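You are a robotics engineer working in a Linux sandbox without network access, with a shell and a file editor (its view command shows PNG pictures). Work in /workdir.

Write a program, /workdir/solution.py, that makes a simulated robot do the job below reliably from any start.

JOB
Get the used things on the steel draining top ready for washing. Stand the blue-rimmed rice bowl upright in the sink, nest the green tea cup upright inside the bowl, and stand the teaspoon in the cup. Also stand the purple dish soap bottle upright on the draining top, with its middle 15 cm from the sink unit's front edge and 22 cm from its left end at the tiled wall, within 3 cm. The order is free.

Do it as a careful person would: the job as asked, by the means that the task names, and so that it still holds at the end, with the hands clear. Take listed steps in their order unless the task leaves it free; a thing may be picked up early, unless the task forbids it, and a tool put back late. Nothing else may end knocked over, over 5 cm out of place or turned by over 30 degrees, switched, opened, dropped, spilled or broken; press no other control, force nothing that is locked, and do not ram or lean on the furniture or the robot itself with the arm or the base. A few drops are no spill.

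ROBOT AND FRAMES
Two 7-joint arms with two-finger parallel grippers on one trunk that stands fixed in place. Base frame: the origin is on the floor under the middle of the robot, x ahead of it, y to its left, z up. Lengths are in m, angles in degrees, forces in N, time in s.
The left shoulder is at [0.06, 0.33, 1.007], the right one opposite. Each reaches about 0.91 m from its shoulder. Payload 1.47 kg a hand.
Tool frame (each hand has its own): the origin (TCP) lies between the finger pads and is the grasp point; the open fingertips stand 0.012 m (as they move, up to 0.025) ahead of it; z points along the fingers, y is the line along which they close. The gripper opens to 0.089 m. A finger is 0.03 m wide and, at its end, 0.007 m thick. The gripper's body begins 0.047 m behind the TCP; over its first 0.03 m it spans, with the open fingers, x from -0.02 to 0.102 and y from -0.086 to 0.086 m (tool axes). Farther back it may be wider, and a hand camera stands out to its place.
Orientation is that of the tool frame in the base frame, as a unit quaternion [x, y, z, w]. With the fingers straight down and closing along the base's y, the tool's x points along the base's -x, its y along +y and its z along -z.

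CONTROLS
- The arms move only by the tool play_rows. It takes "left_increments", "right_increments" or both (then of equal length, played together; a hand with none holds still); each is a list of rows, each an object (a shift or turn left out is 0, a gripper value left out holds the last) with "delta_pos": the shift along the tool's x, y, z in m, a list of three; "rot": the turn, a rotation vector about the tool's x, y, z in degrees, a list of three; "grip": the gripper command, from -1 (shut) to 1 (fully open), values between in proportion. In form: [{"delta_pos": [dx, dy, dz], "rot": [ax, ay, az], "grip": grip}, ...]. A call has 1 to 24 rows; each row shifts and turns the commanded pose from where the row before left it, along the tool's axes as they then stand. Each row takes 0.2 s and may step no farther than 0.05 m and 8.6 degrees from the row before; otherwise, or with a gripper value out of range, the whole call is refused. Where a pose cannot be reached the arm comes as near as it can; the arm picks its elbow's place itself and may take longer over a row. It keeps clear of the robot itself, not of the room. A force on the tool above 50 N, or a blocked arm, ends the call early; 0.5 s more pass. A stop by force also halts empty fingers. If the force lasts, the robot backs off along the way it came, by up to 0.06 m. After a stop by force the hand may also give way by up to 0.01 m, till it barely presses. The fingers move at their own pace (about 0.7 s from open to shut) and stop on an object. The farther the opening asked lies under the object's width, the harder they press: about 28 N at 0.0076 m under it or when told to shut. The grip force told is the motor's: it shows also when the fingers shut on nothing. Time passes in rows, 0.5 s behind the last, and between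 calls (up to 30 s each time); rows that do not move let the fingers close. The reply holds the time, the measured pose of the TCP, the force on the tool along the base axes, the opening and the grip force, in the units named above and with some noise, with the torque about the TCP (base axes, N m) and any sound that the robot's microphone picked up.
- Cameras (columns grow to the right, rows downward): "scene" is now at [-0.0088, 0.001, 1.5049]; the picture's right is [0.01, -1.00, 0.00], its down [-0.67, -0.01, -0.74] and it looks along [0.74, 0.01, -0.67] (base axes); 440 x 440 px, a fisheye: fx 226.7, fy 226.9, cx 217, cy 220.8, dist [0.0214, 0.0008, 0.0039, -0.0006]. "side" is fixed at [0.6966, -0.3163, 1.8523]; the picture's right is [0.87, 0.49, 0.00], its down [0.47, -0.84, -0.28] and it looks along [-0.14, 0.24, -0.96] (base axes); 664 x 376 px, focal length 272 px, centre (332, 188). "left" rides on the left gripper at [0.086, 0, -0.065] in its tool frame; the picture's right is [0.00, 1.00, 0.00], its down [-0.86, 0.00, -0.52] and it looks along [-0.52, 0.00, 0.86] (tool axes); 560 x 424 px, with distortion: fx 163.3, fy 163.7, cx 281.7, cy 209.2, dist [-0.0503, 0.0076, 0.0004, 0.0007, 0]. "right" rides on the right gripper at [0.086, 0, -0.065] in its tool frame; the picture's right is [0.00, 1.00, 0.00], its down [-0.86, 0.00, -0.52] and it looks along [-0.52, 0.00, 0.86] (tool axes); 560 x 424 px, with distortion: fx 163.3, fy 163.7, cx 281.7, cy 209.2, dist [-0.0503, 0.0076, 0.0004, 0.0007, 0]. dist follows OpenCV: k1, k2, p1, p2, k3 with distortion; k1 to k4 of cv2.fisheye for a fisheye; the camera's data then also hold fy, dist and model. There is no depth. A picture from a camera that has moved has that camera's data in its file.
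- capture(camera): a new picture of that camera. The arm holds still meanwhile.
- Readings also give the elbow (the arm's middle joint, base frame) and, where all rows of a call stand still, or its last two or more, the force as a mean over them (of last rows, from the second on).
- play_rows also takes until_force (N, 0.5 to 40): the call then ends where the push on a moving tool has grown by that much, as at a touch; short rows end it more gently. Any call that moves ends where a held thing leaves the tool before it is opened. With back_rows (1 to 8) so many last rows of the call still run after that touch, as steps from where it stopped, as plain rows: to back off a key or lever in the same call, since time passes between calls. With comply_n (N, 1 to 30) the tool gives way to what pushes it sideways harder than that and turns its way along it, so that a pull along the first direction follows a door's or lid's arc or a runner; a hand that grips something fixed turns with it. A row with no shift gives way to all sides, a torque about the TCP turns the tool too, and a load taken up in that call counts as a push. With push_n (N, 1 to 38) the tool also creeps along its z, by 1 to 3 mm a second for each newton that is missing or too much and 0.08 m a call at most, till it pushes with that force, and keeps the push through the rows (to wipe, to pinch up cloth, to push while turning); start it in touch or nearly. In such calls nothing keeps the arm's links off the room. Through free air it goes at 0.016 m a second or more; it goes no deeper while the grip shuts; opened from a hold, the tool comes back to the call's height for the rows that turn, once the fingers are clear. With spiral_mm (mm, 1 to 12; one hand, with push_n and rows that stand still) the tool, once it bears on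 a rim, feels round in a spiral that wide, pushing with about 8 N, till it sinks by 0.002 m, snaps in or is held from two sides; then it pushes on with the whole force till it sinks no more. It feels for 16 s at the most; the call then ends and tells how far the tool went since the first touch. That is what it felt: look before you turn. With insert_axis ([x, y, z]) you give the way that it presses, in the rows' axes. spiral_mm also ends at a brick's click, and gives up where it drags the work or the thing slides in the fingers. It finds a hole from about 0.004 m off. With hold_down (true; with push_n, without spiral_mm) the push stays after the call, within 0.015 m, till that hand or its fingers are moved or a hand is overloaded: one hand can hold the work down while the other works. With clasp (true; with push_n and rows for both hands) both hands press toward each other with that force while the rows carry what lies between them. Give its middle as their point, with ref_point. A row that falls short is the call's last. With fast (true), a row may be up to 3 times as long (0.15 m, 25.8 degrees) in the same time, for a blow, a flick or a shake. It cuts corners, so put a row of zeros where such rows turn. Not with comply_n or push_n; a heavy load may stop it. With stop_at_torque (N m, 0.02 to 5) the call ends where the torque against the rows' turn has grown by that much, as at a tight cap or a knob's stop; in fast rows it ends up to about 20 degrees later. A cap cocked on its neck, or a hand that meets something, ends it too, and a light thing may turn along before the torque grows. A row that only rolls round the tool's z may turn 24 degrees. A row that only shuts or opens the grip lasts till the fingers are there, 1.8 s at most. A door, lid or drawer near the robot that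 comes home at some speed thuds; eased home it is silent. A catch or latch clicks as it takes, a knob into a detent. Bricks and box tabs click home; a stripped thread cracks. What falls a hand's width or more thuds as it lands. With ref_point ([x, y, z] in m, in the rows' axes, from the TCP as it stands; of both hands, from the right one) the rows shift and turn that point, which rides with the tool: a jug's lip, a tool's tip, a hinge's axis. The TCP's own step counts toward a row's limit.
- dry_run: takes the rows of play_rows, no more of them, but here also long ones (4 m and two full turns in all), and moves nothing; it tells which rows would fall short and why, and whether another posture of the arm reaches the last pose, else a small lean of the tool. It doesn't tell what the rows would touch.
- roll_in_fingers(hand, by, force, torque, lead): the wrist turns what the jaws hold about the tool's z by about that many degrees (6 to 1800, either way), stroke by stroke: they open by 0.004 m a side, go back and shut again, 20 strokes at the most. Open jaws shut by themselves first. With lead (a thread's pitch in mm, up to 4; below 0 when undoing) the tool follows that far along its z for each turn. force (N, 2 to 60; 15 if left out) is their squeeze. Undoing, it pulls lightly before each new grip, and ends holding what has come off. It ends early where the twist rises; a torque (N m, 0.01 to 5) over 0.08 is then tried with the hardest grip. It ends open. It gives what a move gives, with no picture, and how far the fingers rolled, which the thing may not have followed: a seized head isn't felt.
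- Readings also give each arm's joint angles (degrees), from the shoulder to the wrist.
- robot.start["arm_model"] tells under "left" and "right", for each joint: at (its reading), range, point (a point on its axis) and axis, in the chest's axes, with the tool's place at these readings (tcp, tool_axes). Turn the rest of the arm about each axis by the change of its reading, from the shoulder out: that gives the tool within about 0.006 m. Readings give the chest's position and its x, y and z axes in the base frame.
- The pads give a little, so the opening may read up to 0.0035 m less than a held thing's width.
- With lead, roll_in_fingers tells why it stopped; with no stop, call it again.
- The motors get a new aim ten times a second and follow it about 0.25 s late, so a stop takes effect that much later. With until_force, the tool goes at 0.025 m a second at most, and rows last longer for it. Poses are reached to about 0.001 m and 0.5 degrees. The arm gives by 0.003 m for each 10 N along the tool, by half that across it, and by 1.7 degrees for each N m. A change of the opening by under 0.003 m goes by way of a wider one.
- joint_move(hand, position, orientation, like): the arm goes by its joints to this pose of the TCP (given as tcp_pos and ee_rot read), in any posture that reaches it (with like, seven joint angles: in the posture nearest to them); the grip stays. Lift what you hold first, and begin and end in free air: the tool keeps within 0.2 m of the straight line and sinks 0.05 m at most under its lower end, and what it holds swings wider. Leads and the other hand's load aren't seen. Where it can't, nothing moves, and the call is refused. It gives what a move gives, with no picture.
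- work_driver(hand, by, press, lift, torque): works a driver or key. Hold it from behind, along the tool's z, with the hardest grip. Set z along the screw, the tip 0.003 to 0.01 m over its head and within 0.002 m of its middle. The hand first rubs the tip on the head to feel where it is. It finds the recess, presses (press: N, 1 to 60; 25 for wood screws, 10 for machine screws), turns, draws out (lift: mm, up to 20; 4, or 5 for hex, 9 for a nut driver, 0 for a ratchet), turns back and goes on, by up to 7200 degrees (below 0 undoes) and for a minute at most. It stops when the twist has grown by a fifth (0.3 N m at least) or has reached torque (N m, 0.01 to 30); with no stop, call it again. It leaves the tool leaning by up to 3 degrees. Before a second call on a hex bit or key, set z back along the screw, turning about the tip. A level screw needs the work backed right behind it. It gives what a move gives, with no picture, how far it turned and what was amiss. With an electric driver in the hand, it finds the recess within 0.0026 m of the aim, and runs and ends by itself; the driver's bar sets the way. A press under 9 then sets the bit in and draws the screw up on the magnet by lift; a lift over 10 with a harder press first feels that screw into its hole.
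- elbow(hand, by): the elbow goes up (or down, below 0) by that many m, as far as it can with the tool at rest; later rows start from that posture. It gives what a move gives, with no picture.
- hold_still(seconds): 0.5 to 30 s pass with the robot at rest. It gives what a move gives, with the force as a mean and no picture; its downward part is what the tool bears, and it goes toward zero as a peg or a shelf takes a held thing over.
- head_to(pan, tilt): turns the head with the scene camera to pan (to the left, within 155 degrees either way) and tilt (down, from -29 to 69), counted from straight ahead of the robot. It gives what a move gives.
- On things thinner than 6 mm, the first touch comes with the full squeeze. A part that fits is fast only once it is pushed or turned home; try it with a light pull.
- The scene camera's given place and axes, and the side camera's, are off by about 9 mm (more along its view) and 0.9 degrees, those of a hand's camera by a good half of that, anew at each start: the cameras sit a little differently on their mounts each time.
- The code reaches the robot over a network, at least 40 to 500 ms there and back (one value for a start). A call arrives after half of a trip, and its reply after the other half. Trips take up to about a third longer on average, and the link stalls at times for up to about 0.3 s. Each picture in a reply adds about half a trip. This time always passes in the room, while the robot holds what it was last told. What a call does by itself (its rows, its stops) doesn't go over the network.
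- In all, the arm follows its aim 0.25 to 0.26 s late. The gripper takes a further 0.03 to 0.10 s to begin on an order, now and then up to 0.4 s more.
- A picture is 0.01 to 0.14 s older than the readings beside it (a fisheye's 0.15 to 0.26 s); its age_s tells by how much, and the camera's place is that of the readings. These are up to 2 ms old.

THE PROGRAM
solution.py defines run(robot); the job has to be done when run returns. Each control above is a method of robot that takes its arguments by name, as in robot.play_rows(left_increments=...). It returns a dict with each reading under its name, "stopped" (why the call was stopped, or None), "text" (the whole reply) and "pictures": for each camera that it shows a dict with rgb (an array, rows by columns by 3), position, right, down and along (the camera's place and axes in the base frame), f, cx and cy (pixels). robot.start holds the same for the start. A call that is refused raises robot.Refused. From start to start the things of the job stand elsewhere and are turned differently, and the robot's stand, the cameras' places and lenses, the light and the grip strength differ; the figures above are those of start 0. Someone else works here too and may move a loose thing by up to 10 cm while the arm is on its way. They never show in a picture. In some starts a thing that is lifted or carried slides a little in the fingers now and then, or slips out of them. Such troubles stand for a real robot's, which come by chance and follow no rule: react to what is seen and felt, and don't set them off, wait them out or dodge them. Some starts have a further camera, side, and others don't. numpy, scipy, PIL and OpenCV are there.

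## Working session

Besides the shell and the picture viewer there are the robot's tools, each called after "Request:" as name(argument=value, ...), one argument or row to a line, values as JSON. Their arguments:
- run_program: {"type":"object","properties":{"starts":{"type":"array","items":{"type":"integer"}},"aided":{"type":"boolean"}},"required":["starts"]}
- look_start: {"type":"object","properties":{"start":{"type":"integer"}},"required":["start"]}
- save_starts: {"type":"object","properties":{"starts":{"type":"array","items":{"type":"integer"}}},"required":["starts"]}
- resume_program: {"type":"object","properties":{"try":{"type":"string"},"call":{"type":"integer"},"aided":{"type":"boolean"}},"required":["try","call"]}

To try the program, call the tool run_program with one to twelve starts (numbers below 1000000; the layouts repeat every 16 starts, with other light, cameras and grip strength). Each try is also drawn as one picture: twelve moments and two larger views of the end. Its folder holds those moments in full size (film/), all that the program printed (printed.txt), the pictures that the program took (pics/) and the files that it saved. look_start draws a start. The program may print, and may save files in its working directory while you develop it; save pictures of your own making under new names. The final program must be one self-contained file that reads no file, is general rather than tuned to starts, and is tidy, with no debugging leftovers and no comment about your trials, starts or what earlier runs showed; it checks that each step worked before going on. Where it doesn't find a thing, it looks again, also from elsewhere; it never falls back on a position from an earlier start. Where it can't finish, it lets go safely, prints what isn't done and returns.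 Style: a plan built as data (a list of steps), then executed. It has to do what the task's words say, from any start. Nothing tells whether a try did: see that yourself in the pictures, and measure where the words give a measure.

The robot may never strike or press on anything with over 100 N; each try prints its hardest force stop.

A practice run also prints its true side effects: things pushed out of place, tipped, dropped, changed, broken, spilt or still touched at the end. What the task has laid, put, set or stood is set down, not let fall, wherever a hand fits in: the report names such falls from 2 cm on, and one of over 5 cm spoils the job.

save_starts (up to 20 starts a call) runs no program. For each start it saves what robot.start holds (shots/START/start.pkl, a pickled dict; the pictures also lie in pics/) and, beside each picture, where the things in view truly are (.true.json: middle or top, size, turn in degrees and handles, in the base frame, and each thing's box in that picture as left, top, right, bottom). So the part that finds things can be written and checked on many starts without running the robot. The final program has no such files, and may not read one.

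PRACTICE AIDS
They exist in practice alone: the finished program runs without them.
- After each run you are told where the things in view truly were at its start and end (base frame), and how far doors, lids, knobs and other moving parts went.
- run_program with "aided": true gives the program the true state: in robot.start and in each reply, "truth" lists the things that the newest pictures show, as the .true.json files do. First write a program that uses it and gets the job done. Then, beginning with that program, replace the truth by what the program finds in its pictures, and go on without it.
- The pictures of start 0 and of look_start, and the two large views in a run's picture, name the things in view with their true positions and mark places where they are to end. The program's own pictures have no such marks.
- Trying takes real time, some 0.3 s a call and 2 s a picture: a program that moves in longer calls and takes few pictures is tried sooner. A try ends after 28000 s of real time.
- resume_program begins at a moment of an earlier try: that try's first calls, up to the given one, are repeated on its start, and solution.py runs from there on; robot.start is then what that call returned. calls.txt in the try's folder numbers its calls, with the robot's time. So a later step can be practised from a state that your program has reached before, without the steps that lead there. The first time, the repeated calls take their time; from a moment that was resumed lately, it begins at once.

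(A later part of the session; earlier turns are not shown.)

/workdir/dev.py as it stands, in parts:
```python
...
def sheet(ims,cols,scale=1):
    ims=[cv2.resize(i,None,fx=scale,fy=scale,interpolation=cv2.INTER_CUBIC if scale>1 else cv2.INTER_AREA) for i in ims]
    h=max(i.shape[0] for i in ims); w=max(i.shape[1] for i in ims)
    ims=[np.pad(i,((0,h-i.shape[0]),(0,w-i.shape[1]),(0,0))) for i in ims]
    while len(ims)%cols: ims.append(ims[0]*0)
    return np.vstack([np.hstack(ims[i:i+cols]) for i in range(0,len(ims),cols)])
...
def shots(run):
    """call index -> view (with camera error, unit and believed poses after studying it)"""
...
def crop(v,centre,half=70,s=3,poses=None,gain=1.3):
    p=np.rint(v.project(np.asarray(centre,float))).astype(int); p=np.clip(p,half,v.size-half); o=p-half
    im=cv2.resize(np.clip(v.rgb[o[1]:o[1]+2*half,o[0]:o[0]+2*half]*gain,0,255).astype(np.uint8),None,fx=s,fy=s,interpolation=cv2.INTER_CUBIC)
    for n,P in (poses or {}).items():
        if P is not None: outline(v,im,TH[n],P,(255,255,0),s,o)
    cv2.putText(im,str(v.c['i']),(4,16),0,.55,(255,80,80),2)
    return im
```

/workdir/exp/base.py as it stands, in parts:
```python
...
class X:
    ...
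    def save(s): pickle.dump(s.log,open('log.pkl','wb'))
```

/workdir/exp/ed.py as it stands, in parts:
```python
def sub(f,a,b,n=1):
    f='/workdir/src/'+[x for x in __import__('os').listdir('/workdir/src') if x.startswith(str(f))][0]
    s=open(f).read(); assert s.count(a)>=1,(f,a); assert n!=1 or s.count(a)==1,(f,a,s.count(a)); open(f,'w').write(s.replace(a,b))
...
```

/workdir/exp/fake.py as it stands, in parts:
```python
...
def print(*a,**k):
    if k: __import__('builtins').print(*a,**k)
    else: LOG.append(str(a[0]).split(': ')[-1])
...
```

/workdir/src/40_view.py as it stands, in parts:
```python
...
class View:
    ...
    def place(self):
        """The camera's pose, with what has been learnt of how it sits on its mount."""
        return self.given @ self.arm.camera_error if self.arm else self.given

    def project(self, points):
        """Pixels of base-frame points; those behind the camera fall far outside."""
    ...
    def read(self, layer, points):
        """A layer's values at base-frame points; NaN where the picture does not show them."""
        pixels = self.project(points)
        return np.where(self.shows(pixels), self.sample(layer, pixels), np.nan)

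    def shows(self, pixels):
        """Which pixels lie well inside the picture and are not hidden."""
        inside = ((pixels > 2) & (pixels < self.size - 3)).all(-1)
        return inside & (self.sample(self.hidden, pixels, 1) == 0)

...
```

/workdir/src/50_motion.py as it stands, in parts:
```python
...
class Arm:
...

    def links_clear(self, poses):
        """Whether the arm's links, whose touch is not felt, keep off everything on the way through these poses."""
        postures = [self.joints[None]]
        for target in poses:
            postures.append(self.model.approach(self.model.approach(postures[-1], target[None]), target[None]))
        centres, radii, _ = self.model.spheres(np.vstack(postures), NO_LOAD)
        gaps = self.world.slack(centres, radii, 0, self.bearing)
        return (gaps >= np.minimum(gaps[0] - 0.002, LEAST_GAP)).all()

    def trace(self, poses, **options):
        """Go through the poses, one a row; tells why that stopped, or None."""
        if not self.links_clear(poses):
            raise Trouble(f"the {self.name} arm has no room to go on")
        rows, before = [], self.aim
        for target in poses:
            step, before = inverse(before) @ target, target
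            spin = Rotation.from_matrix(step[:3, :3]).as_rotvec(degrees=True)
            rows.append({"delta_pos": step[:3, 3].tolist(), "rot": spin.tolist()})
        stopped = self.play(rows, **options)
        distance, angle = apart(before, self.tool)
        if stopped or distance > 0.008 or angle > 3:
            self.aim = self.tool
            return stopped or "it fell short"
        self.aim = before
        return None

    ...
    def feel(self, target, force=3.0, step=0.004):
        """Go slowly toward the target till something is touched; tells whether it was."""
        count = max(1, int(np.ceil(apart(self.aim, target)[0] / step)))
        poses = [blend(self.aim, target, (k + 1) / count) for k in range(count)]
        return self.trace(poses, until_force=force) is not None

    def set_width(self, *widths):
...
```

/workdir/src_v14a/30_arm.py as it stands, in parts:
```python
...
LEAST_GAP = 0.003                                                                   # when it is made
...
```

```bash
cd /workdir && cat runs/025_start6/printed.txt | cut -c1-220 | head -150; cat exp/replay.py; cat mk.sh final.sh
```

```text
stand the bowl in the sink: the left arm did not arrive: test drop
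nest the cup in the bowl: the left arm did not arrive: test drop
nest the cup in the bowl: the left arm did not arrive: stopped in row 1 (left hand): the held thing left the tool; the commanded pose is now the measured one
stand the spoon in the cup: the left arm did not arrive: test drop
stand the spoon in the cup: the spoon is nowhere to be seen
stand the spoon in the cup: the spoon is nowhere to be seen
stand the spoon in the cup: the spoon is nowhere to be seen
stand the spoon in the cup: the spoon is nowhere to be seen
stand the spoon in the cup: the spoon is nowhere to be seen
stand the spoon in the cup: the spoon is nowhere to be seen
stand the spoon in the cup: the spoon is nowhere to be seen
stand the spoon in the cup: the spoon is nowhere to be seen
stand the spoon in the cup: the spoon is nowhere to be seen
stand the spoon in the cup: the spoon is nowhere to be seen
stand the soap on the draining top: the right arm did not arrive: test drop
stand the soap on the draining top: the fingers did not get hold of the bottle
stand the soap on the draining top: the right arm has no room to go on
stand the soap on the draining top: the right arm has no room to go on
stand the soap on the draining top: the right arm has no room to go on
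stand the soap on the draining top: the right arm has no room to go on
stand the soap on the draining top: the right arm has no room to go on
stand the soap on the draining top: the right arm has no room to go on
stand the soap on the draining top: the right arm has no room to go on
stand the soap on the draining top: the right arm has no room to go on
stand the spoon in the cup: the spoon is nowhere to be seen
stand the spoon in the cup: the spoon is nowhere to be seen
stand the spoon in the cup: the spoon is nowhere to be seen
stand the spoon in the cup: the spoon is nowhere to be seen
stand the spoon in the cup: the spoon is nowhere to be seen
stand the spoon in the cup: the spoon is nowhere to be seen
stand the spoon in the cup: the spoon is nowhere to be seen
stand the spoon in the cup: the spoon is nowhere to be seen
stand the spoon in the cup: the spoon is nowhere to be seen
stand the spoon in the cup: the spoon is nowhere to be seen
stand the spoon in the cup: the spoon is nowhere to be seen
Done: stand the bowl in the sink
Done: nest the cup in the bowl
Not done: stand the spoon in the cup
Done: stand the soap on the draining top
exec(open('/workdir/dev.py').read())
def world_at(run,i):
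    L=load(run)
    class R:
        class Refused(Exception): pass
        start=L[0][2]
    w=World(R())
    for n,k,o in L[1:i+1]: w.readings.update(o)
    m=[m for m in marks(run) if m[0]<=i][-1]
    w.unit=m[1]; w.surveyed=True
    for n,t in w.things.items(): t.pose=m[2][n]
    for n,a in w.arms.items(): a.camera_error=m[3][n]; a.aim=a.tool
    return w
#!/bin/sh
cd /workdir; cat src/*.py exp/rec.py $1 > solution.py; python -m py_compile solution.py
#!/bin/sh
cd /workdir; cat src/*.py | grep -v '^ *dbg(' > solution.py; python -m py_compile solution.py
```

```bash
cd /workdir && cat dev.py exp/rec.py exp/drop.py | cut -c1-200; ls runs/025_start6 | head; wc -l runs/025_start6/calls.txt; grep -n "" runs/025_start6/calls.txt | tail -5 | cut -c1-200
```

```text
import sys,glob,pickle,json,time
import numpy as np
np.set_printoptions(precision=4,suppress=True,linewidth=200)
for f in sorted(glob.glob('/workdir/src/*.py')): exec(compile(open(f).read(),f,'exec'))
from tools import start,truth,save,project as proj0
def rdir(run): a,b=str(run).split('_') if '_' in str(run) else (run,'*'); return glob.glob(f'/workdir/runs/{int(a):03d}_start{b}')[0]
def load(run): return pickle.load(open(rdir(run)+'/log.pkl','rb'))
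def captures(L):
    st=dict(L[0][2]); out=[]
    for i,(n,k,o) in enumerate(L[1:],1):
        if n=='capture': out.append(dict(i=i,cam=k['camera'],pic=o['pictures'][k['camera']],st=dict(st),truth=o.get('truth')))
        elif n!='dry_run': st.update(o)
    return out
def sheet(ims,cols,scale=1):
    ims=[cv2.resize(i,None,fx=scale,fy=scale,interpolation=cv2.INTER_CUBIC if scale>1 else cv2.INTER_AREA) for i in ims]
    h=max(i.shape[0] for i in ims); w=max(i.shape[1] for i in ims)
    ims=[np.pad(i,((0,h-i.shape[0]),(0,w-i.shape[1]),(0,0))) for i in ims]
    while len(ims)%cols: ims.append(ims[0]*0)
    return np.vstack([np.hstack(ims[i:i+cols]) for i in range(0,len(ims),cols)])
class FA:
    def __init__(s,n): s.name=n; s.camera_error=np.eye(4)
    def reading(s,w): return s.st[f'{s.name}_{w}']
    tool=Arm.tool
def views_of(run,cal=None):
    C=captures(load(run)); A={n:FA(n) for n in ('left','right')}; V=[]
    if cal:
        for n,e in pickle.load(open(cal,'rb')).items(): A[n].camera_error=e
    for c in C:
        a=A.get(c['cam'])
        if c['cam']=='side': continue
        if a: a.st=c['st']
        V.append(View(c['pic'],a)); V[-1].rgb=c['pic']['rgb']; V[-1].c=c
    return V
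def draw3(v,im,P,col,s=1,closed=False,off=(0,0)):
    P=np.asarray(P,float)
    if closed: P=np.vstack([P,P[:1]])
    P=np.vstack([np.linspace(a,b,12 if len(P)<12 else 2) for a,b in zip(P,P[1:])])
    p=v.project(P); ok=((p>-30)&(p<v.size+30)).all(1); p=np.rint((p-off+.5)*s-.5).astype(int)
    for a,b,o,q in zip(p,p[1:],ok,ok[1:]):
        if o and q: cv2.line(im,tuple(map(int,a)),tuple(map(int,b)),col,1,cv2.LINE_AA)
def draw_box(v,im,lo,hi,U,col,s=1):
    c=carry(U,combinations(*zip(lo,hi)).T)
    for a in range(8):
        for b in (1,2,4):
            if not a&b: draw3(v,im,c[[a,a|b]],col,s)
def draw_cyl(v,im,a,b,r,U,col,s=1):
    a,b=carry(U,[a,b]); z=unit(b-a); x=unit(np.cross(z,(a+b)/2-v.place[:3,3])); R=np.transpose([x,np.cross(z,x),z])
    for e in (a,b): draw3(v,im,circle(r,0,24)@R.T+e,col,s,True)
    for sg in (-1,1): draw3(v,im,[a+sg*r*x,b+sg*r*x],col,s)
def _triangulate(V,obs):
    A=[];b=[]
    for k,u,w in obs:
        P=V[k].place; d=P[:3,:3]@V[k].rays([[u,w]])[0]; M=np.eye(3)-np.outer(d,d); A.append(M); b.append(M@P[:3,3])
    x=np.linalg.lstsq(np.vstack(A),np.concatenate(b),rcond=None)[0]
    return x,np.abs(np.vstack(A)@x-np.concatenate(b)).max()
def marks(run): return pickle.load(open(rdir(run)+'/marks.pkl','rb'))
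def shots(run):
    """call index -> view (with camera error, unit and believed poses after studying it)"""
    M={m[0]:m for m in marks(run)}; out={}; last=M[min(M)]
    for v in views_of(run):
        i=v.c['i']; m=M.get(i) or M[min(k for k in M if k>=i)]
        if v.arm:
            a=FA(v.arm.name); a.camera_error=m[3][a.name]; a.st=v.c['st']; v.arm=a
        v.unit,v.poses=m[1],m[2]; t=v.c['truth'] or []
        v.truth={x['name']:x for x in (t['things'] if isinstance(t,dict) else t)}; out[i]=v
    return out
TH={t.name:t for t in (rice_bowl(),tea_cup(),soap_bottle(),teaspoon())}
def outline(v,im,th,P,col,s=1,off=(0,0)):
    if th.name=='spoon':
        for k in range(4): draw3(v,im,carry(P,SPOON_EDGE[12*k:12*k+12]),col,s,False,off)
    else:
        c,_=silhouette(carry(inverse(v.place)@P,th.look(inverse(v.place)@P).hull)); draw3(v,im,carry(v.place,c),col,s,True,off)
def crop(v,centre,half=70,s=3,poses=None,gain=1.3):
    p=np.rint(v.project(np.asarray(centre,float))).astype(int); p=np.clip(p,half,v.size-half); o=p-half
    im=cv2.resize(np.clip(v.rgb[o[1]:o[1]+2*half,o[0]:o[0]+2*half]*gain,0,255).astype(np.uint8),None,fx=s,fy=s,interpolation=cv2.INTER_CUBIC)
    for n,P in (poses or {}).items():
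        if P is not None: outline(v,im,TH[n],P,(255,255,0),s,o)
    cv2.putText(im,str(v.c['i']),(4,16),0,.55,(255,80,80),2)
    return im


import pickle as _pickle, traceback as _tb, time as _time
_F=open('dbg.txt','w'); _S={}
_NAMES={'bowl':'used rice bowl','cup':'tea cup','spoon':'teaspoon','bottle':'dish soap bottle'}
def dbg(*a):
    r=_S.get('r'); print('[%3d %6.1f]'%(len(r.log)-1,r.t),*a,file=_F,flush=True)
def _r(v,n=4): return np.round(np.asarray(v,float),n).tolist()
def _pd(T): return '%s h%d t%d'%(_r(T[:3,3]),heading_of(T[:3,0]),round(tilt_of(T)))
class _Rec:
    def __init__(s,r): s._r=r; s.log=[('start',{},r.start)]; s.start=r.start; s.Refused=r.Refused; s.t=0; s.truth={}; s.marks=[]
    def __getattr__(s,n):
        f=getattr(s._r,n)
        def g(**k):
            try: o=f(**k)
            except s.Refused as e: dbg('REFUSED',n,e); raise
            s.log.append((n,k,o)); s.t=o.get('t',s.t)
            if n=='capture':
                tr=o.get('truth') or []
                s.truth={t['name']:t for t in (tr['things'] if isinstance(tr,dict) else tr)}
            if o.get('stopped') and 'by as much' not in o['stopped']: dbg('  stopped:',o['stopped'][:160])
            for l in o['text'].split('\n'):
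                if any(w in l for w in ('leant','sound','heard','thud','left the','slid')): dbg('  !!',l[:160])
            return o
        return g
def _tr(th):
    t=_S['r'].truth.get(_NAMES[th.name])
    if not t or th.pose is None: return ''
    mid={'bowl':.0305,'cup':.039,'bottle':.0945,'spoon':.003}[th.name]
    return 'err %s true yaw %s tilt %s'%(_r(1000*(carry(th.pose,[0,0,mid])-t['centre']),1),t['yaw'],t['tilt'])
def _wrap(owner,name,after):
    f=owner[name] if isinstance(owner,dict) else getattr(owner,name)
    def g(*a,**k):
        t=_time.process_time()
        try: o=f(*a,**k)
        except Trouble as e: dbg(name,'TROUBLE',type(e).__name__,e); raise
        after(o,_time.process_time()-t,*a,**k); return o
    if isinstance(owner,dict): owner[name]=g
    else: setattr(owner,name,g)
def _a_study(o,t,w,v,wanted=None):
    _S['r'].marks.append((len(_S['r'].log)-1,w.unit,{n:(None if x.pose is None else x.pose.copy()) for n,x in w.things.items()},{n:a.camera_error for n,a in w.arms.items()}))
    _S['w']=w
    dbg('study',wanted and wanted.name,o,'%.1fs'%t)
    for n,x in w.things.items():
        if x.pose is not None and x.pose is not _S.get(n): dbg('     ',n,_pd(x.pose),'d%.1f'%(1000*x.doubt),_tr(x))
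        _S[n]=x.pose
_wrap(World,'study',_a_study)
_wrap(World,'check_hold',lambda o,t,w,a: dbg('hold',a.held.name,'%.2f'%o,'open',a.reading('opening'),'in grip',_r(1000*difference(inverse(a.grip.in_hand),inverse(a.in_hand))[0],1),_r(np.degrees(differ
_wrap(Arm,'set_width',lambda o,t,a,*w: dbg('width',_r(w),'->',o,a.reading('grasp_force'),a.reading('contact_force')))
_wrap(Arm,'feel',lambda o,t,a,T,**k: dbg('feel',o,'left',_r(1000*difference(a.tool,T)[0],1),a.reading('contact_force')))
_wrap(Arm,'trace',lambda *a,**k: None)
_G=globals()
_wrap(_G,'plan_pick',lambda o,t,a,th,P: dbg('plan_pick',a.name,th.name,'%.1fs'%t,o.grip and ('grip %.2f all %.2f w %.3f'%(o[0].cost,o.cost,o[0].width),_pd(th.pose@o[0].tool),_r(np.degrees(o[1]),0))))
_wrap(_G,'find_unit',lambda o,t,*a: dbg('unit',_pd(o[0]),'yaw %.2f'%heading_of(o[0][:3,0]),'%.2f %.1fs'%(o[1],t)))
_wrap(_G,'carry_out',lambda o,t,w,st: dbg('=====',st.aim,o))
for _n in ('pick_up','set_down','draw_out'): _wrap(_G,_n,lambda o,t,*a,_n=_n: dbg(_n,'ok',o))
_f0=World.view_from
def _vf(arm,pic):
    v=_f0(arm,pic); w=arm.world
    _S['r'].marks.append((len(_S['r'].log)-1,w.unit,{n:(None if x.pose is None else x.pose.copy()) for n,x in w.things.items()},{n:a.camera_error for n,a in w.arms.items()})); return v
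World.view_from=staticmethod(_vf)
_run=run
def run(robot):
    r=_S['r']=_Rec(robot)
    try: _run(r)
    except BaseException: dbg(_tb.format_exc()); raise
    finally:
        dbg('END'); _pickle.dump(r.log,open('log.pkl','wb')); _pickle.dump(r.marks,open('marks.pkl','wb'))

# practice harness: each thing is let fall once, somewhere on its first carry
_DROP={}; _WHICH=('bowl','cup','spoon','bottle')
_play0=Arm.play
def _play(a,rows,**k):
    if a.held and not k and 'delta_pos' in rows[0] and a.held.name in _WHICH:
        if 'rng' not in _DROP: _DROP['rng']=np.random.default_rng(int(a.world.robot.start['pictures']['scene']['rgb'].sum()))
        left=_DROP.setdefault(a.held.name,_DROP['rng'].uniform(0.04,0.85 if a.held.name=='bottle' else 0.52))
        if left>0:
            for i,r in enumerate(rows):
                left-=np.linalg.norm(r['delta_pos'])
                if left<=0:
                    _DROP[a.held.name]=-1
                    w=min(a.reading('opening')+0.012,OPEN)
                    _play0(a,rows[:i]+[dict(r,grip=2*w/OPEN-1)]+rows[i+1:i+3]+[{}]*3); _play0(a,[{'grip':-1}])
                    dbg('DROPPED',a.held.name,_r(a.world.on_unit(a.tool[:3,3]),3)); return 'test drop'
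            _DROP[a.held.name]=left
    return _play0(a,rows,**k)
Arm.play=_play
calls.txt
dbg.txt
film
film.png
log.pkl
marks.pkl
pics
printed.txt
solution.py
959 runs/025_start6/calls.txt
955:955 2645.3 s joint_move
956:956 2647.1 s joint_move
957:957 2648.6 s hold_still
958:958 2649.1 s capture
959:959 2657.3 s joint_move
```

```bash
cd /workdir && grep -n -B14 -A6 "no room to go on" runs/025_start6/dbg.txt | cut -c1-220 | head -120
```

```text
284-[526 1431.6]       bottle [0.6104, -0.2865, 0.66] h-66 t90 d3.2 err [1.5, 0.5, 0.0] true yaw -67.0 tilt 90
285-[528 1442.2] feel False left [-0.3, 0.5, 0.4] [0.0, 1.0, -0.1]
286-[531 1446.9] width [0.062, 0.0] -> 0.0582 27.7 [-0.5, -0.4, 0.3]
287-[531 1446.9] pick_up ok None
288-[534 1449.6] study None False 4.1s
289-[534 1449.6]       bottle [0.6109, -0.2842, 0.6713] h-66 t90 dinf err [2.1, 1.6, 0.8] true yaw -67.0 tilt 90
290-[534 1449.6] hold bottle 0.80 open 0.0582 in grip [0.9, -0.7, 1.1] [0.4, -0.0, 0.0]
291-[542 1479.9] study None False 3.4s
292-[542 1479.9]       bottle [0.4934, 0.2721, 0.89] h120 t0 dinf err [-0.3, -1.1, -2.5] true yaw 120.0 tilt 0
293-[542 1479.9] hold bottle 0.86 open 0.0582 in grip [0.8, -0.6, 0.6] [0.5, -0.0, -0.1]
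294-[544 1489.7] feel False left [0.9, 0.3, 0.5] [-0.3, 0.3, -2.5]
295-[546 1491.2] study None False 3.5s
296-[546 1491.2]       bottle [0.4925, 0.271, 0.8144] h119 t0 dinf err [-0.3, -1.4, -2.1] true yaw 120.0 tilt 0
297-[546 1491.2] hold bottle 0.84 open 0.0582 in grip [0.7, -0.5, 0.6] [0.6, -0.0, 0.2]
298:[547 1497.0] trace TROUBLE Trouble the right arm has no room to go on
299:[547 1497.0] feel TROUBLE Trouble the right arm has no room to go on
300:[547 1497.0] set_down TROUBLE Trouble the right arm has no room to go on
301-[550 1499.8] study None False 3.8s
302-[550 1499.8]       bottle [0.4911, 0.2705, 0.827] h120 t1 dinf err [-0.9, -1.3, -2.5] true yaw 120.0 tilt 0
303-[550 1499.8] hold bottle 0.84 open 0.0582 in grip [0.7, -1.0, 0.5] [-0.0, -0.0, 0.0]
304-[555 1510.0] study None False 3.7s
305-[555 1510.0]       bottle [0.4933, 0.2711, 0.8476] h120 t0 dinf err [-0.2, -1.3, -1.9] true yaw 120.0 tilt 0
306-[555 1510.0] hold bottle 0.87 open 0.0582 in grip [0.7, -0.6, 0.7] [0.5, -0.0, -0.1]
307-[557 1518.2] feel False left [1.5, 0.2, 0.2] [0.1, -0.2, -2.9]
308-[559 1519.8] study None False 4.7s
309-[559 1519.8]       bottle [0.4922, 0.2708, 0.815] h119 t0 dinf err [0.0, -1.4, -2.5] true yaw 120.0 tilt 0
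310-[559 1519.8] hold bottle 0.83 open 0.0582 in grip [0.7, -0.7, 0.7] [0.5, 0.0, 0.1]
311:[560 1527.0] trace TROUBLE Trouble the right arm has no room to go on
312:[560 1527.0] feel TROUBLE Trouble the right arm has no room to go on
313:[560 1527.0] set_down TROUBLE Trouble the right arm has no room to go on
314-[563 1529.8] study None False 3.6s
315-[563 1529.8]       bottle [0.4926, 0.2707, 0.8268] h119 t0 dinf err [-0.4, -1.4, -1.7] true yaw 120.0 tilt 0
316-[563 1529.8] hold bottle 0.84 open 0.0582 in grip [0.7, -0.6, 0.5] [0.4, 0.0, 0.3]
317-[568 1540.1] study None False 3.7s
318-[568 1540.1]       bottle [0.4923, 0.2703, 0.8458] h120 t0 dinf err [0.0, -0.9, -1.7] true yaw 121.0 tilt 0
319-[568 1540.1] hold bottle 0.84 open 0.0582 in grip [0.7, -0.5, 0.7] [0.5, 0.0, 0.1]
320-[570 1548.8] feel False left [0.8, 1.1, 1.2] [0.0, -0.6, -3.1]
321-[572 1550.3] study None False 4.9s
322-[572 1550.3]       bottle [0.4929, 0.2711, 0.8143] h120 t0 dinf err [-0.3, -1.2, -2.2] true yaw 120.0 tilt 0
323-[572 1550.3] hold bottle 0.86 open 0.0582 in grip [0.7, -0.5, 0.7] [0.7, 0.0, 0.0]
324:[573 1557.1] trace TROUBLE Trouble the right arm has no room to go on
325:[573 1557.1] feel TROUBLE Trouble the right arm has no room to go on
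326:[573 1557.1] set_down TROUBLE Trouble the right arm has no room to go on
327-[576 1560.0] study None False 3.9s
328-[576 1560.0]       bottle [0.4922, 0.2714, 0.8264] h119 t0 dinf err [-0.5, -1.7, -2.1] true yaw 120.0 tilt 0
329-[576 1560.0] hold bottle 0.84 open 0.0582 in grip [0.7, -0.7, 0.5] [0.4, 0.1, 0.2]
330-[581 1570.5] study None False 4.3s
331-[581 1570.5]       bottle [0.4925, 0.2707, 0.846] h119 t0 dinf err [-0.4, -1.3, -1.5] true yaw 120.0 tilt 0
332-[581 1570.5] hold bottle 0.85 open 0.0582 in grip [0.6, -0.6, 0.7] [0.5, 0.1, 0.3]
333-[583 1579.9] feel False left [0.6, 0.8, 0.8] [0.0, -0.4, -2.9]
334-[585 1581.3] study None False 5.1s
335-[585 1581.3]       bottle [0.4931, 0.2705, 0.8144] h120 t0 dinf err [-0.0, -0.8, -2.1] true yaw 121.0 tilt 0
336-[585 1581.3] hold bottle 0.84 open 0.0582 in grip [0.6, -0.5, 0.7] [0.8, 0.1, 0.5]
337:[586 1588.9] trace TROUBLE Trouble the right arm has no room to go on
338:[586 1588.9] feel TROUBLE Trouble the right arm has no room to go on
339:[586 1588.9] set_down TROUBLE Trouble the right arm has no room to go on
340-[589 1591.7] study None False 3.9s
341-[589 1591.7]       bottle [0.4926, 0.2705, 0.8254] h119 t0 dinf err [-0.2, -0.6, -2.1] true yaw 121.0 tilt 0
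342-[589 1591.7] hold bottle 0.83 open 0.0582 in grip [0.5, -0.6, 0.6] [0.6, 0.1, 0.7]
343-[594 1601.9] study None False 4.3s
344-[594 1601.9]       bottle [0.4917, 0.2704, 0.8442] h119 t0 dinf err [0.0, -0.6, -2.3] true yaw 121.0 tilt 0
345-[594 1601.9] hold bottle 0.85 open 0.0582 in grip [0.5, -0.6, 0.8] [0.5, 0.1, 0.7]
346-[595 1610.1] feel False left [2.3, 0.7, 1.2] [0.8, 0.4, -3.0]
347-[597 1611.5] study None False 5.1s
348-[597 1611.5]       bottle [0.4912, 0.2701, 0.8138] h119 t0 dinf err [-0.7, -0.9, -1.7] true yaw 121.0 tilt 0
349-[597 1611.5] hold bottle 0.86 open 0.0582 in grip [0.5, -0.7, 0.7] [0.5, 0.1, 0.7]
350:[597 1611.5] trace TROUBLE Trouble the right arm has no room to go on
351:[597 1611.5] feel TROUBLE Trouble the right arm has no room to go on
352:[597 1611.5] set_down TROUBLE Trouble the right arm has no room to go on
353-[600 1620.5] study None False 4.7s
354-[600 1620.5]       bottle [0.4914, 0.2704, 0.8262] h119 t0 dinf err [-0.4, -0.8, -2.3] true yaw 121.0 tilt 0
355-[600 1620.5] hold bottle 0.81 open 0.0582 in grip [0.5, -0.6, 0.7] [0.6, 0.1, 0.9]
356-[605 1631.9] study None False 4.7s
357-[605 1631.9]       bottle [0.492, 0.2709, 0.8448] h120 t0 dinf err [-0.5, -1.1, -1.7] true yaw 121.0 tilt 0
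358-[605 1631.9] hold bottle 0.86 open 0.0582 in grip [0.4, -0.8, 0.7] [0.3, 0.1, 0.7]
359-[607 1641.0] feel False left [2.2, 0.5, 1.0] [0.5, 0.1, -3.7]
360-[609 1642.5] study None False 5.0s
361-[609 1642.5]       bottle [0.4921, 0.2708, 0.8142] h120 t1 dinf err [-0.6, -0.6, -2.3] true yaw 121.0 tilt 0
362-[609 1642.5] hold bottle 0.82 open 0.0582 in grip [0.4, -0.6, 0.7] [0.7, 0.2, 1.0]
363:[610 1650.1] trace TROUBLE Trouble the right arm has no room to go on
364:[610 1650.1] feel TROUBLE Trouble the right arm has no room to go on
365:[610 1650.1] set_down TROUBLE Trouble the right arm has no room to go on
366-[613 1652.9] study None False 4.8s
367-[613 1652.9]       bottle [0.4911, 0.2701, 0.8259] h120 t0 dinf err [-0.3, -0.8, -1.6] true yaw 121.0 tilt 1
368-[613 1652.9] hold bottle 0.83 open 0.0582 in grip [0.4, -0.6, 0.7] [0.5, 0.2, 0.9]
369-[618 1664.6] study None False 4.1s
370-[618 1664.6]       bottle [0.4913, 0.2702, 0.8444] h120 t0 dinf err [-0.7, -0.8, -2.1] true yaw 121.0 tilt 0
371-[618 1664.6] hold bottle 0.86 open 0.0582 in grip [0.4, -0.8, 0.7] [0.3, 0.2, 0.9]
372-[620 1673.1] feel False left [1.8, 1.2, 1.3] [-0.5, 0.0, -3.8]
373-[622 1674.6] study None False 5.0s
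374-[622 1674.6]       bottle [0.4924, 0.2702, 0.814] h120 t0 dinf err [-0.1, -1.1, -1.5] true yaw 121.0 tilt 0
375-[622 1674.6] hold bottle 0.84 open 0.0582 in grip [0.4, -0.6, 0.7] [0.6, 0.2, 0.9]
376:[623 1682.2] trace TROUBLE Trouble the right arm has no room to go on
377:[623 1682.2] feel TROUBLE Trouble the right arm has no room to go on
378:[623 1682.2] set_down TROUBLE Trouble the right arm has no room to go on
379-[626 1685.0] study None False 4.6s
380-[626 1685.0]       bottle [0.4919, 0.2703, 0.8261] h120 t0 dinf err [-0.3, -0.9, -1.4] true yaw 121.0 tilt 0
381-[626 1685.0] hold bottle 0.83 open 0.0582 in grip [0.4, -0.6, 0.7] [0.6, 0.2, 0.8]
382-[631 1696.5] study None False 3.8s
383-[631 1696.5]       bottle [0.4921, 0.2704, 0.8441] h120 t0 dinf err [-0.5, -0.9, -2.4] true yaw 121.0 tilt 0
384-[631 1696.5] hold bottle 0.86 open 0.0582 in grip [0.4, -0.4, 0.9] [0.8, 0.2, 0.8]
385-[633 1704.7] feel False left [1.3, 0.5, 1.6] [-0.3, -1.1, -2.1]
386-[635 1706.1] study None False 3.7s
387-[635 1706.1]       bottle [0.4916, 0.2705, 0.8137] h120 t0 dinf err [-0.8, -0.5, -1.8] true yaw 121.0 tilt 1
388-[635 1706.1] hold bottle 0.84 open 0.0582 in grip [0.4, -0.7, 0.7] [0.5, 0.2, 0.9]
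389:[636 1712.0] trace TROUBLE Trouble the right arm has no room to go on
390:[636 1712.0] feel TROUBLE Trouble the right arm has no room to go on
391:[636 1712.0] set_down TROUBLE Trouble the right arm has no room to go on
392-[639 1714.8] study None False 4.7s
393-[639 1714.8]       bottle [0.4911, 0.2702, 0.8247] h120 t0 dinf err [-0.8, -0.8, -1.8] true yaw 121.0 tilt 0
394-[639 1714.8] hold bottle 0.85 open 0.0582 in grip [0.4, -0.8, 0.7] [0.4, 0.2, 0.9]
395-[644 1726.2] study None False 4.0s
396-[644 1726.2]       bottle [0.4917, 0.2712, 0.8442] h120 t0 dinf err [-0.4, -0.9, -2.3] true yaw 121.0 tilt 0
397-[644 1726.2] hold bottle 0.85 open 0.0582 in grip [0.3, -0.7, 0.9] [0.5, 0.2, 0.8]
```

```bash
cd /workdir && cat exp/ed.py && python - <<'E'
exec(open('exp/ed.py').read())
sub(50,'''    def links_clear(self, poses):
        """Whether the arm's links, whose touch is not felt, keep off everything on the way through these poses."""
''','''    def while_clear(self, poses):
        """These poses for as long as the arm's links, whose touch is not felt, keep off everything."""
''')
sub(50,'''        return (gaps >= np.minimum(gaps[0] - 0.002, LEAST_GAP)).all()
''','''        clear = (gaps[1:] >= np.minimum(gaps[0] - 0.002, LEAST_GAP)).all(1)
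        return poses[:np.argmin([*clear, False])]
''')
sub(50,'''        if not self.links_clear(poses):
''','''        if len(self.while_clear(poses)) < len(poses):
''')
sub(50,'''        """Go slowly toward the target till something is touched; tells whether it was."""
''','''        """Go slowly toward the target, as far as the arm has room, till something is touched; tells whether it was."""
''')
sub(50,'''        return self.trace(poses, until_force=force) is not None
''','''        return self.trace(self.while_clear(poses), until_force=force) is not None
''')
E
grep -n "links_clear" src/*.py exp/*.py; grep -n "nowhere" runs/025_start6/dbg.txt | head -3; sed -n 150,200p runs/025_start6/dbg.txt | cut -c1-170
```

```text
def sub(f,a,b,n=1):
    f='/workdir/src/'+[x for x in __import__('os').listdir('/workdir/src') if x.startswith(str(f))][0]
    s=open(f).read(); assert s.count(a)>=1,(f,a); assert n!=1 or s.count(a)==1,(f,a,s.count(a)); open(f,'w').write(s.replace(a,b))
def between(f,a,b,new):
    """replace from the start of a up to (not including) b"""
    f='/workdir/src/'+[x for x in __import__('os').listdir('/workdir/src') if x.startswith(str(f))][0]
    s=open(f).read(); i=s.index(a); j=len(s) if b is None else s.index(b,i+1); open(f,'w').write(s[:i]+new+s[j:])
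exp/fake.py:11:    if not a.links_clear(poses): raise Trouble('no room to go on')
[210  488.5] study spoon False 3.7s
[214  497.9] study spoon False 3.9s
[214  497.9]       bottle [0.7807, -0.4544, 0.8] h134 t0 d7.7 err [-3.3, 6.6, 0.5] true yaw -55.0 tilt 0
[218  509.3] study spoon False 3.5s
[221  517.5] study spoon False 4.1s
[225  528.4] study spoon True 3.6s
[225  528.4]       spoon [0.7823, -0.2085, 0.8] h-94 t0 d13.8 err [281.3, -66.5, 160.0] true yaw 135.0 tilt 180
[229  540.7] study spoon False 4.0s
[229  540.7]       bottle [0.7814, -0.4602, 0.8] h121 t0 d9.7 err [-2.6, 0.8, 0.5] true yaw -55.0 tilt 0
[234  552.6] study spoon False 4.4s
[237  562.1] study spoon False 3.9s
[237  562.1]       cup [0.5134, -0.1054, 0.648] h60 t0 d6.0 err [-1.6, -0.4, 0.0] true yaw 88.0 tilt 0
[240  570.8] study spoon False 4.6s
[240  570.8]       bottle [0.781, -0.4548, 0.8] h134 t0 d7.7 err [-3.0, 6.2, 0.5] true yaw -55.0 tilt 0
[243  581.0] study spoon False 4.1s
[247  594.0] study spoon False 5.1s
[247  594.0]       cup [0.5162, -0.1066, 0.648] h60 t0 d6.8 err [1.2, -1.6, 0.0] true yaw 88.0 tilt 0
[252  610.3] study spoon True 3.8s
[252  610.3]       cup [0.5162, -0.1066, 0.648] h60 t0 d7.5 err [1.2, -1.6, 0.0] true yaw 88.0 tilt 0
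[252  610.3]       spoon [0.7828, -0.211, 0.8] h-94 t0 d13.8 err [281.8, -69.0, 160.0] true yaw 135.0 tilt 180
[256  622.6] study spoon False 4.1s
[256  622.6]       bottle [0.7813, -0.4607, 0.8] h121 t0 d9.7 err [-2.7, 0.3, 0.5] true yaw -55.0 tilt 0
[263  639.9] study spoon False 5.1s
[263  639.9]       bottle [0.7868, -0.4587, 0.8] h138 t0 d5.9 err [2.8, 2.3, 0.5] true yaw -55.0 tilt 0
[267  651.9] study spoon False 3.9s
[267  651.9]       cup [0.5155, -0.1044, 0.648] h58 t0 d5.9 err [0.5, 0.6, 0.0] true yaw 88.0 tilt 0
[270  660.6] study spoon False 4.4s
[275  675.9] study spoon False 5.1s
[279  688.8] study spoon False 4.4s
[279  688.8]       cup [0.5141, -0.1068, 0.648] h57 t0 d6.7 err [-0.9, -1.8, 0.0] true yaw 88.0 tilt 0
[282  698.2] study spoon False 4.1s
[286  710.2] study spoon False 5.4s
[289  720.8] study spoon False 4.8s
[289  720.8]       cup [0.5139, -0.1047, 0.648] h56 t0 d5.9 err [-1.1, 0.3, 0.0] true yaw 88.0 tilt 0
[292  730.0] study spoon False 4.2s
[296  741.8] study spoon False 3.6s
[300  754.8] study spoon False 4.0s
[300  754.8]       cup [0.5161, -0.1069, 0.648] h57 t0 d6.8 err [1.1, -1.9, 0.0] true yaw 88.0 tilt 0
[305  769.6] study spoon True 3.4s
[305  769.6]       cup [0.5167, -0.1067, 0.648] h57 t0 d7.5 err [1.7, -1.7, 0.0] true yaw 88.0 tilt 0
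[305  769.6]       spoon [0.7828, -0.21, 0.8] h-94 t0 d13.8 err [281.8, -68.0, 160.0] true yaw 135.0 tilt 180
[309  781.4] study spoon False 3.8s
[317  800.4] study spoon False 4.2s
[317  800.4]       bottle [0.7846, -0.4585, 0.8] h135 t0 d5.9 err [0.6, 2.5, 0.5] true yaw -55.0 tilt 0
[321  810.2] study spoon False 3.7s
[321  810.2]       cup [0.5149, -0.1045, 0.648] h57 t0 d5.9 err [-0.1, 0.5, 0.0] true yaw 88.0 tilt 0
[324  818.3] study spoon False 4.1s
[328  830.0] study spoon False 3.7s
[332  840.9] study spoon False 4.1s
[332  840.9]       cup [0.5138, -0.106, 0.648] h55 t0 d6.7 err [-1.2, -1.0, 0.0] true yaw 88.0 tilt 0
[335  849.8] study spoon False 3.9s
```

View /workdir/runs/025_start6/film.png

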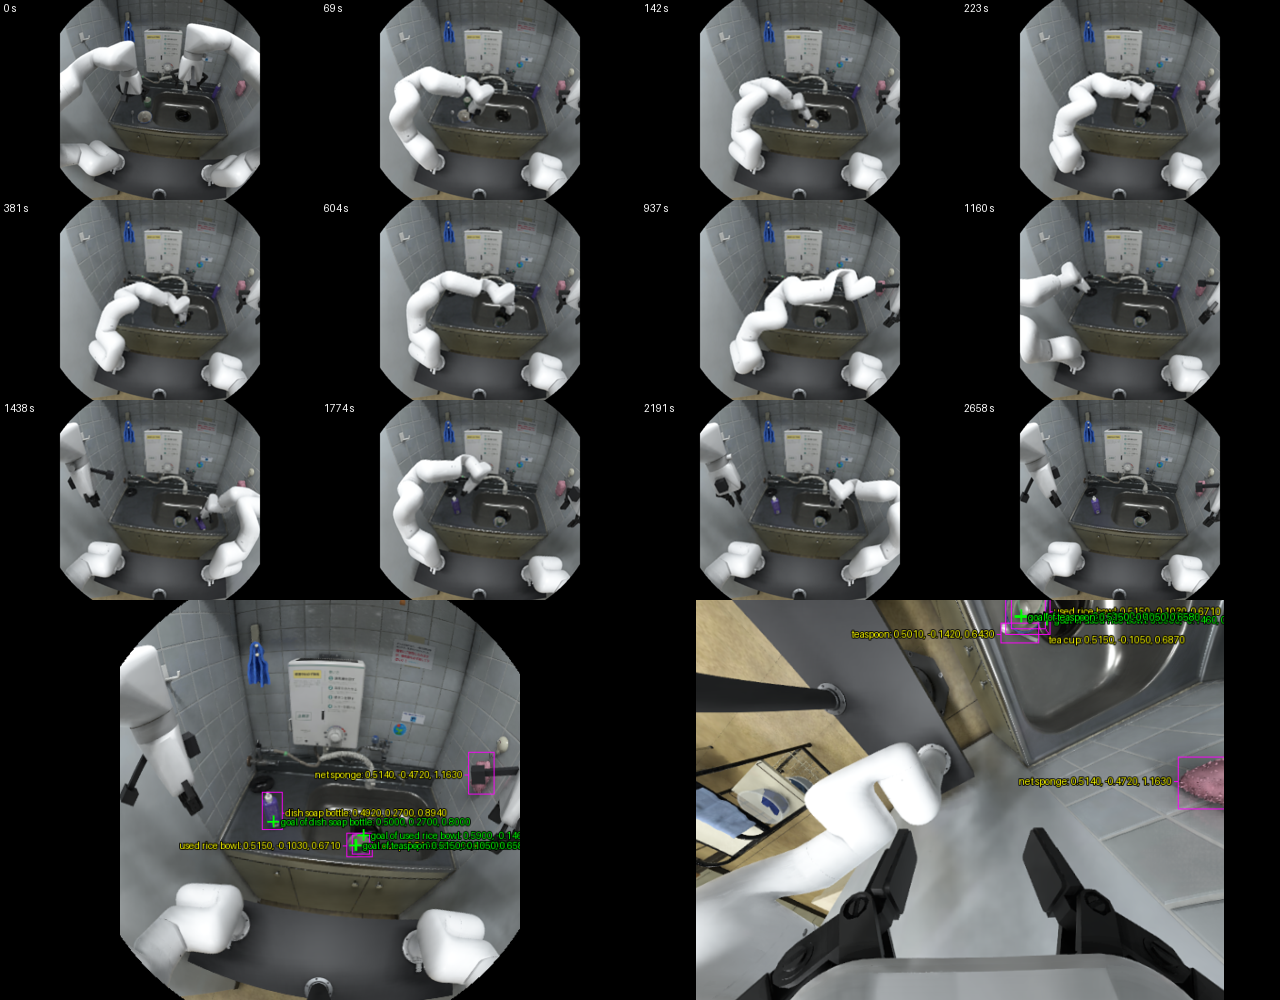

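```bash
cd /workdir && sed -i 's/if not a.links_clear(poses)/if len(a.while_clear(poses))<len(poses)/' exp/fake.py && cat > /tmp/a.py <<'E'
exec(open('/workdir/exp/replay.py').read())
S=shots('25_6')
c=np.array([0.501,-0.142,0.643]); ims=[]
for i,v in S.items():
    if 170<i<420 and v.arm:
        p=v.project(c)
        if v.shows(p[None])[0] and np.linalg.norm(v.place[:3,3]-c)<0.42:
            ims.append(crop(v,c,50,3))
print(len(ims))
save('t',sheet(ims[:20],5))
E
python /tmp/a.py; sed -n 120,150p runs/025_start6/dbg.txt | cut -c1-170
```

```text
24
[167  380.8]    touch True -0.0001
[168  382.6] width [0.0729, 0.089] -> 0.0886 0.0 [-0.3, 0.7, -0.6]
[169  384.3] set_down ok None
[172  387.4] study cup True 0.3s
[172  387.4]       cup [0.5144, -0.1033, 0.648] h60 t0 d4.4 err [-0.6, 1.7, 0.0] true yaw 88.0 tilt 0
[172  387.4] ===== nest the cup in the bowl True
[176  394.5] study spoon True 4.1s
[176  394.5]       spoon [0.4373, 0.2951, 0.8] h20 t0 d4.3 err [-0.7, -2.9, 1.0] true yaw 19.0 tilt 3
[176  394.5] plan_pick left spoon 5.0s ('grip 0.37 all 2.46 w 0.008', '[0.4275, 0.2914, 0.8275] h20 t168', [-15.0, -26.0, 26.0, 156.0, 8.0, 38.0, 24.0])
[177  405.9] width [0.024] -> 0.0234 0.0 [-0.3, 0.2, 1.1]
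[180  410.3] study spoon True 3.8s
[180  410.3]       spoon [0.4373, 0.2967, 0.8] h19 t0 d3.5 err [-0.7, -1.3, 1.0] true yaw 19.0 tilt 3
[182  420.4] feel False left [1.9, 1.2, 1.1] [0.2, 0.8, 0.1]
[183  422.5] feel True left [0.9, 1.1, -5.4] [0.2, 0.0, -0.1]
[184  424.2] width [0.012, 0.0] -> 0.0087 27.3 [0.3, 0.3, -0.2]
[184  424.2] pick_up ok None
[187  427.0] study None False 0.5s
[187  427.0]       spoon [0.437, 0.2965, 0.8107] h20 t2 dinf err [-2.0, -0.5, -0.3] true yaw 19.0 tilt 3
[187  427.0] hold spoon 0.88 open 0.0087 in grip [-0.5, -0.6, 1.4] [1.7, -0.5, -0.7]
[190  437.3]   !! heard: thud
[191  438.6] DROPPED spoon [0.155, -0.02, 0.904]
[191  438.6] set_down TROUBLE Trouble the left arm did not arrive: test drop
[192  440.4] width [0.008, 0.024] -> 0.0241 0.1 [-0.4, 0.6, 0.2]
[196  446.3] study spoon False 4.6s
[196  446.3]       cup [0.5144, -0.1048, 0.648] h60 t0 d4.2 err [-0.6, 0.2, 0.0] true yaw 88.0 tilt 0
[196  446.3]       spoon [0.4941, -0.0349, 0.64] h65 t0 dinf err [-6.9, 107.1, 0.0] true yaw 135.0 tilt 180
[199  454.9] study spoon False 4.5s
[204  470.1] study spoon False 4.3s
[204  470.1]       cup [0.5168, -0.1036, 0.648] h60 t0 d5.4 err [1.8, 1.4, 0.0] true yaw 88.0 tilt 0
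[207  479.7] study spoon False 4.6s
[210  488.5] study spoon False 3.7s
```

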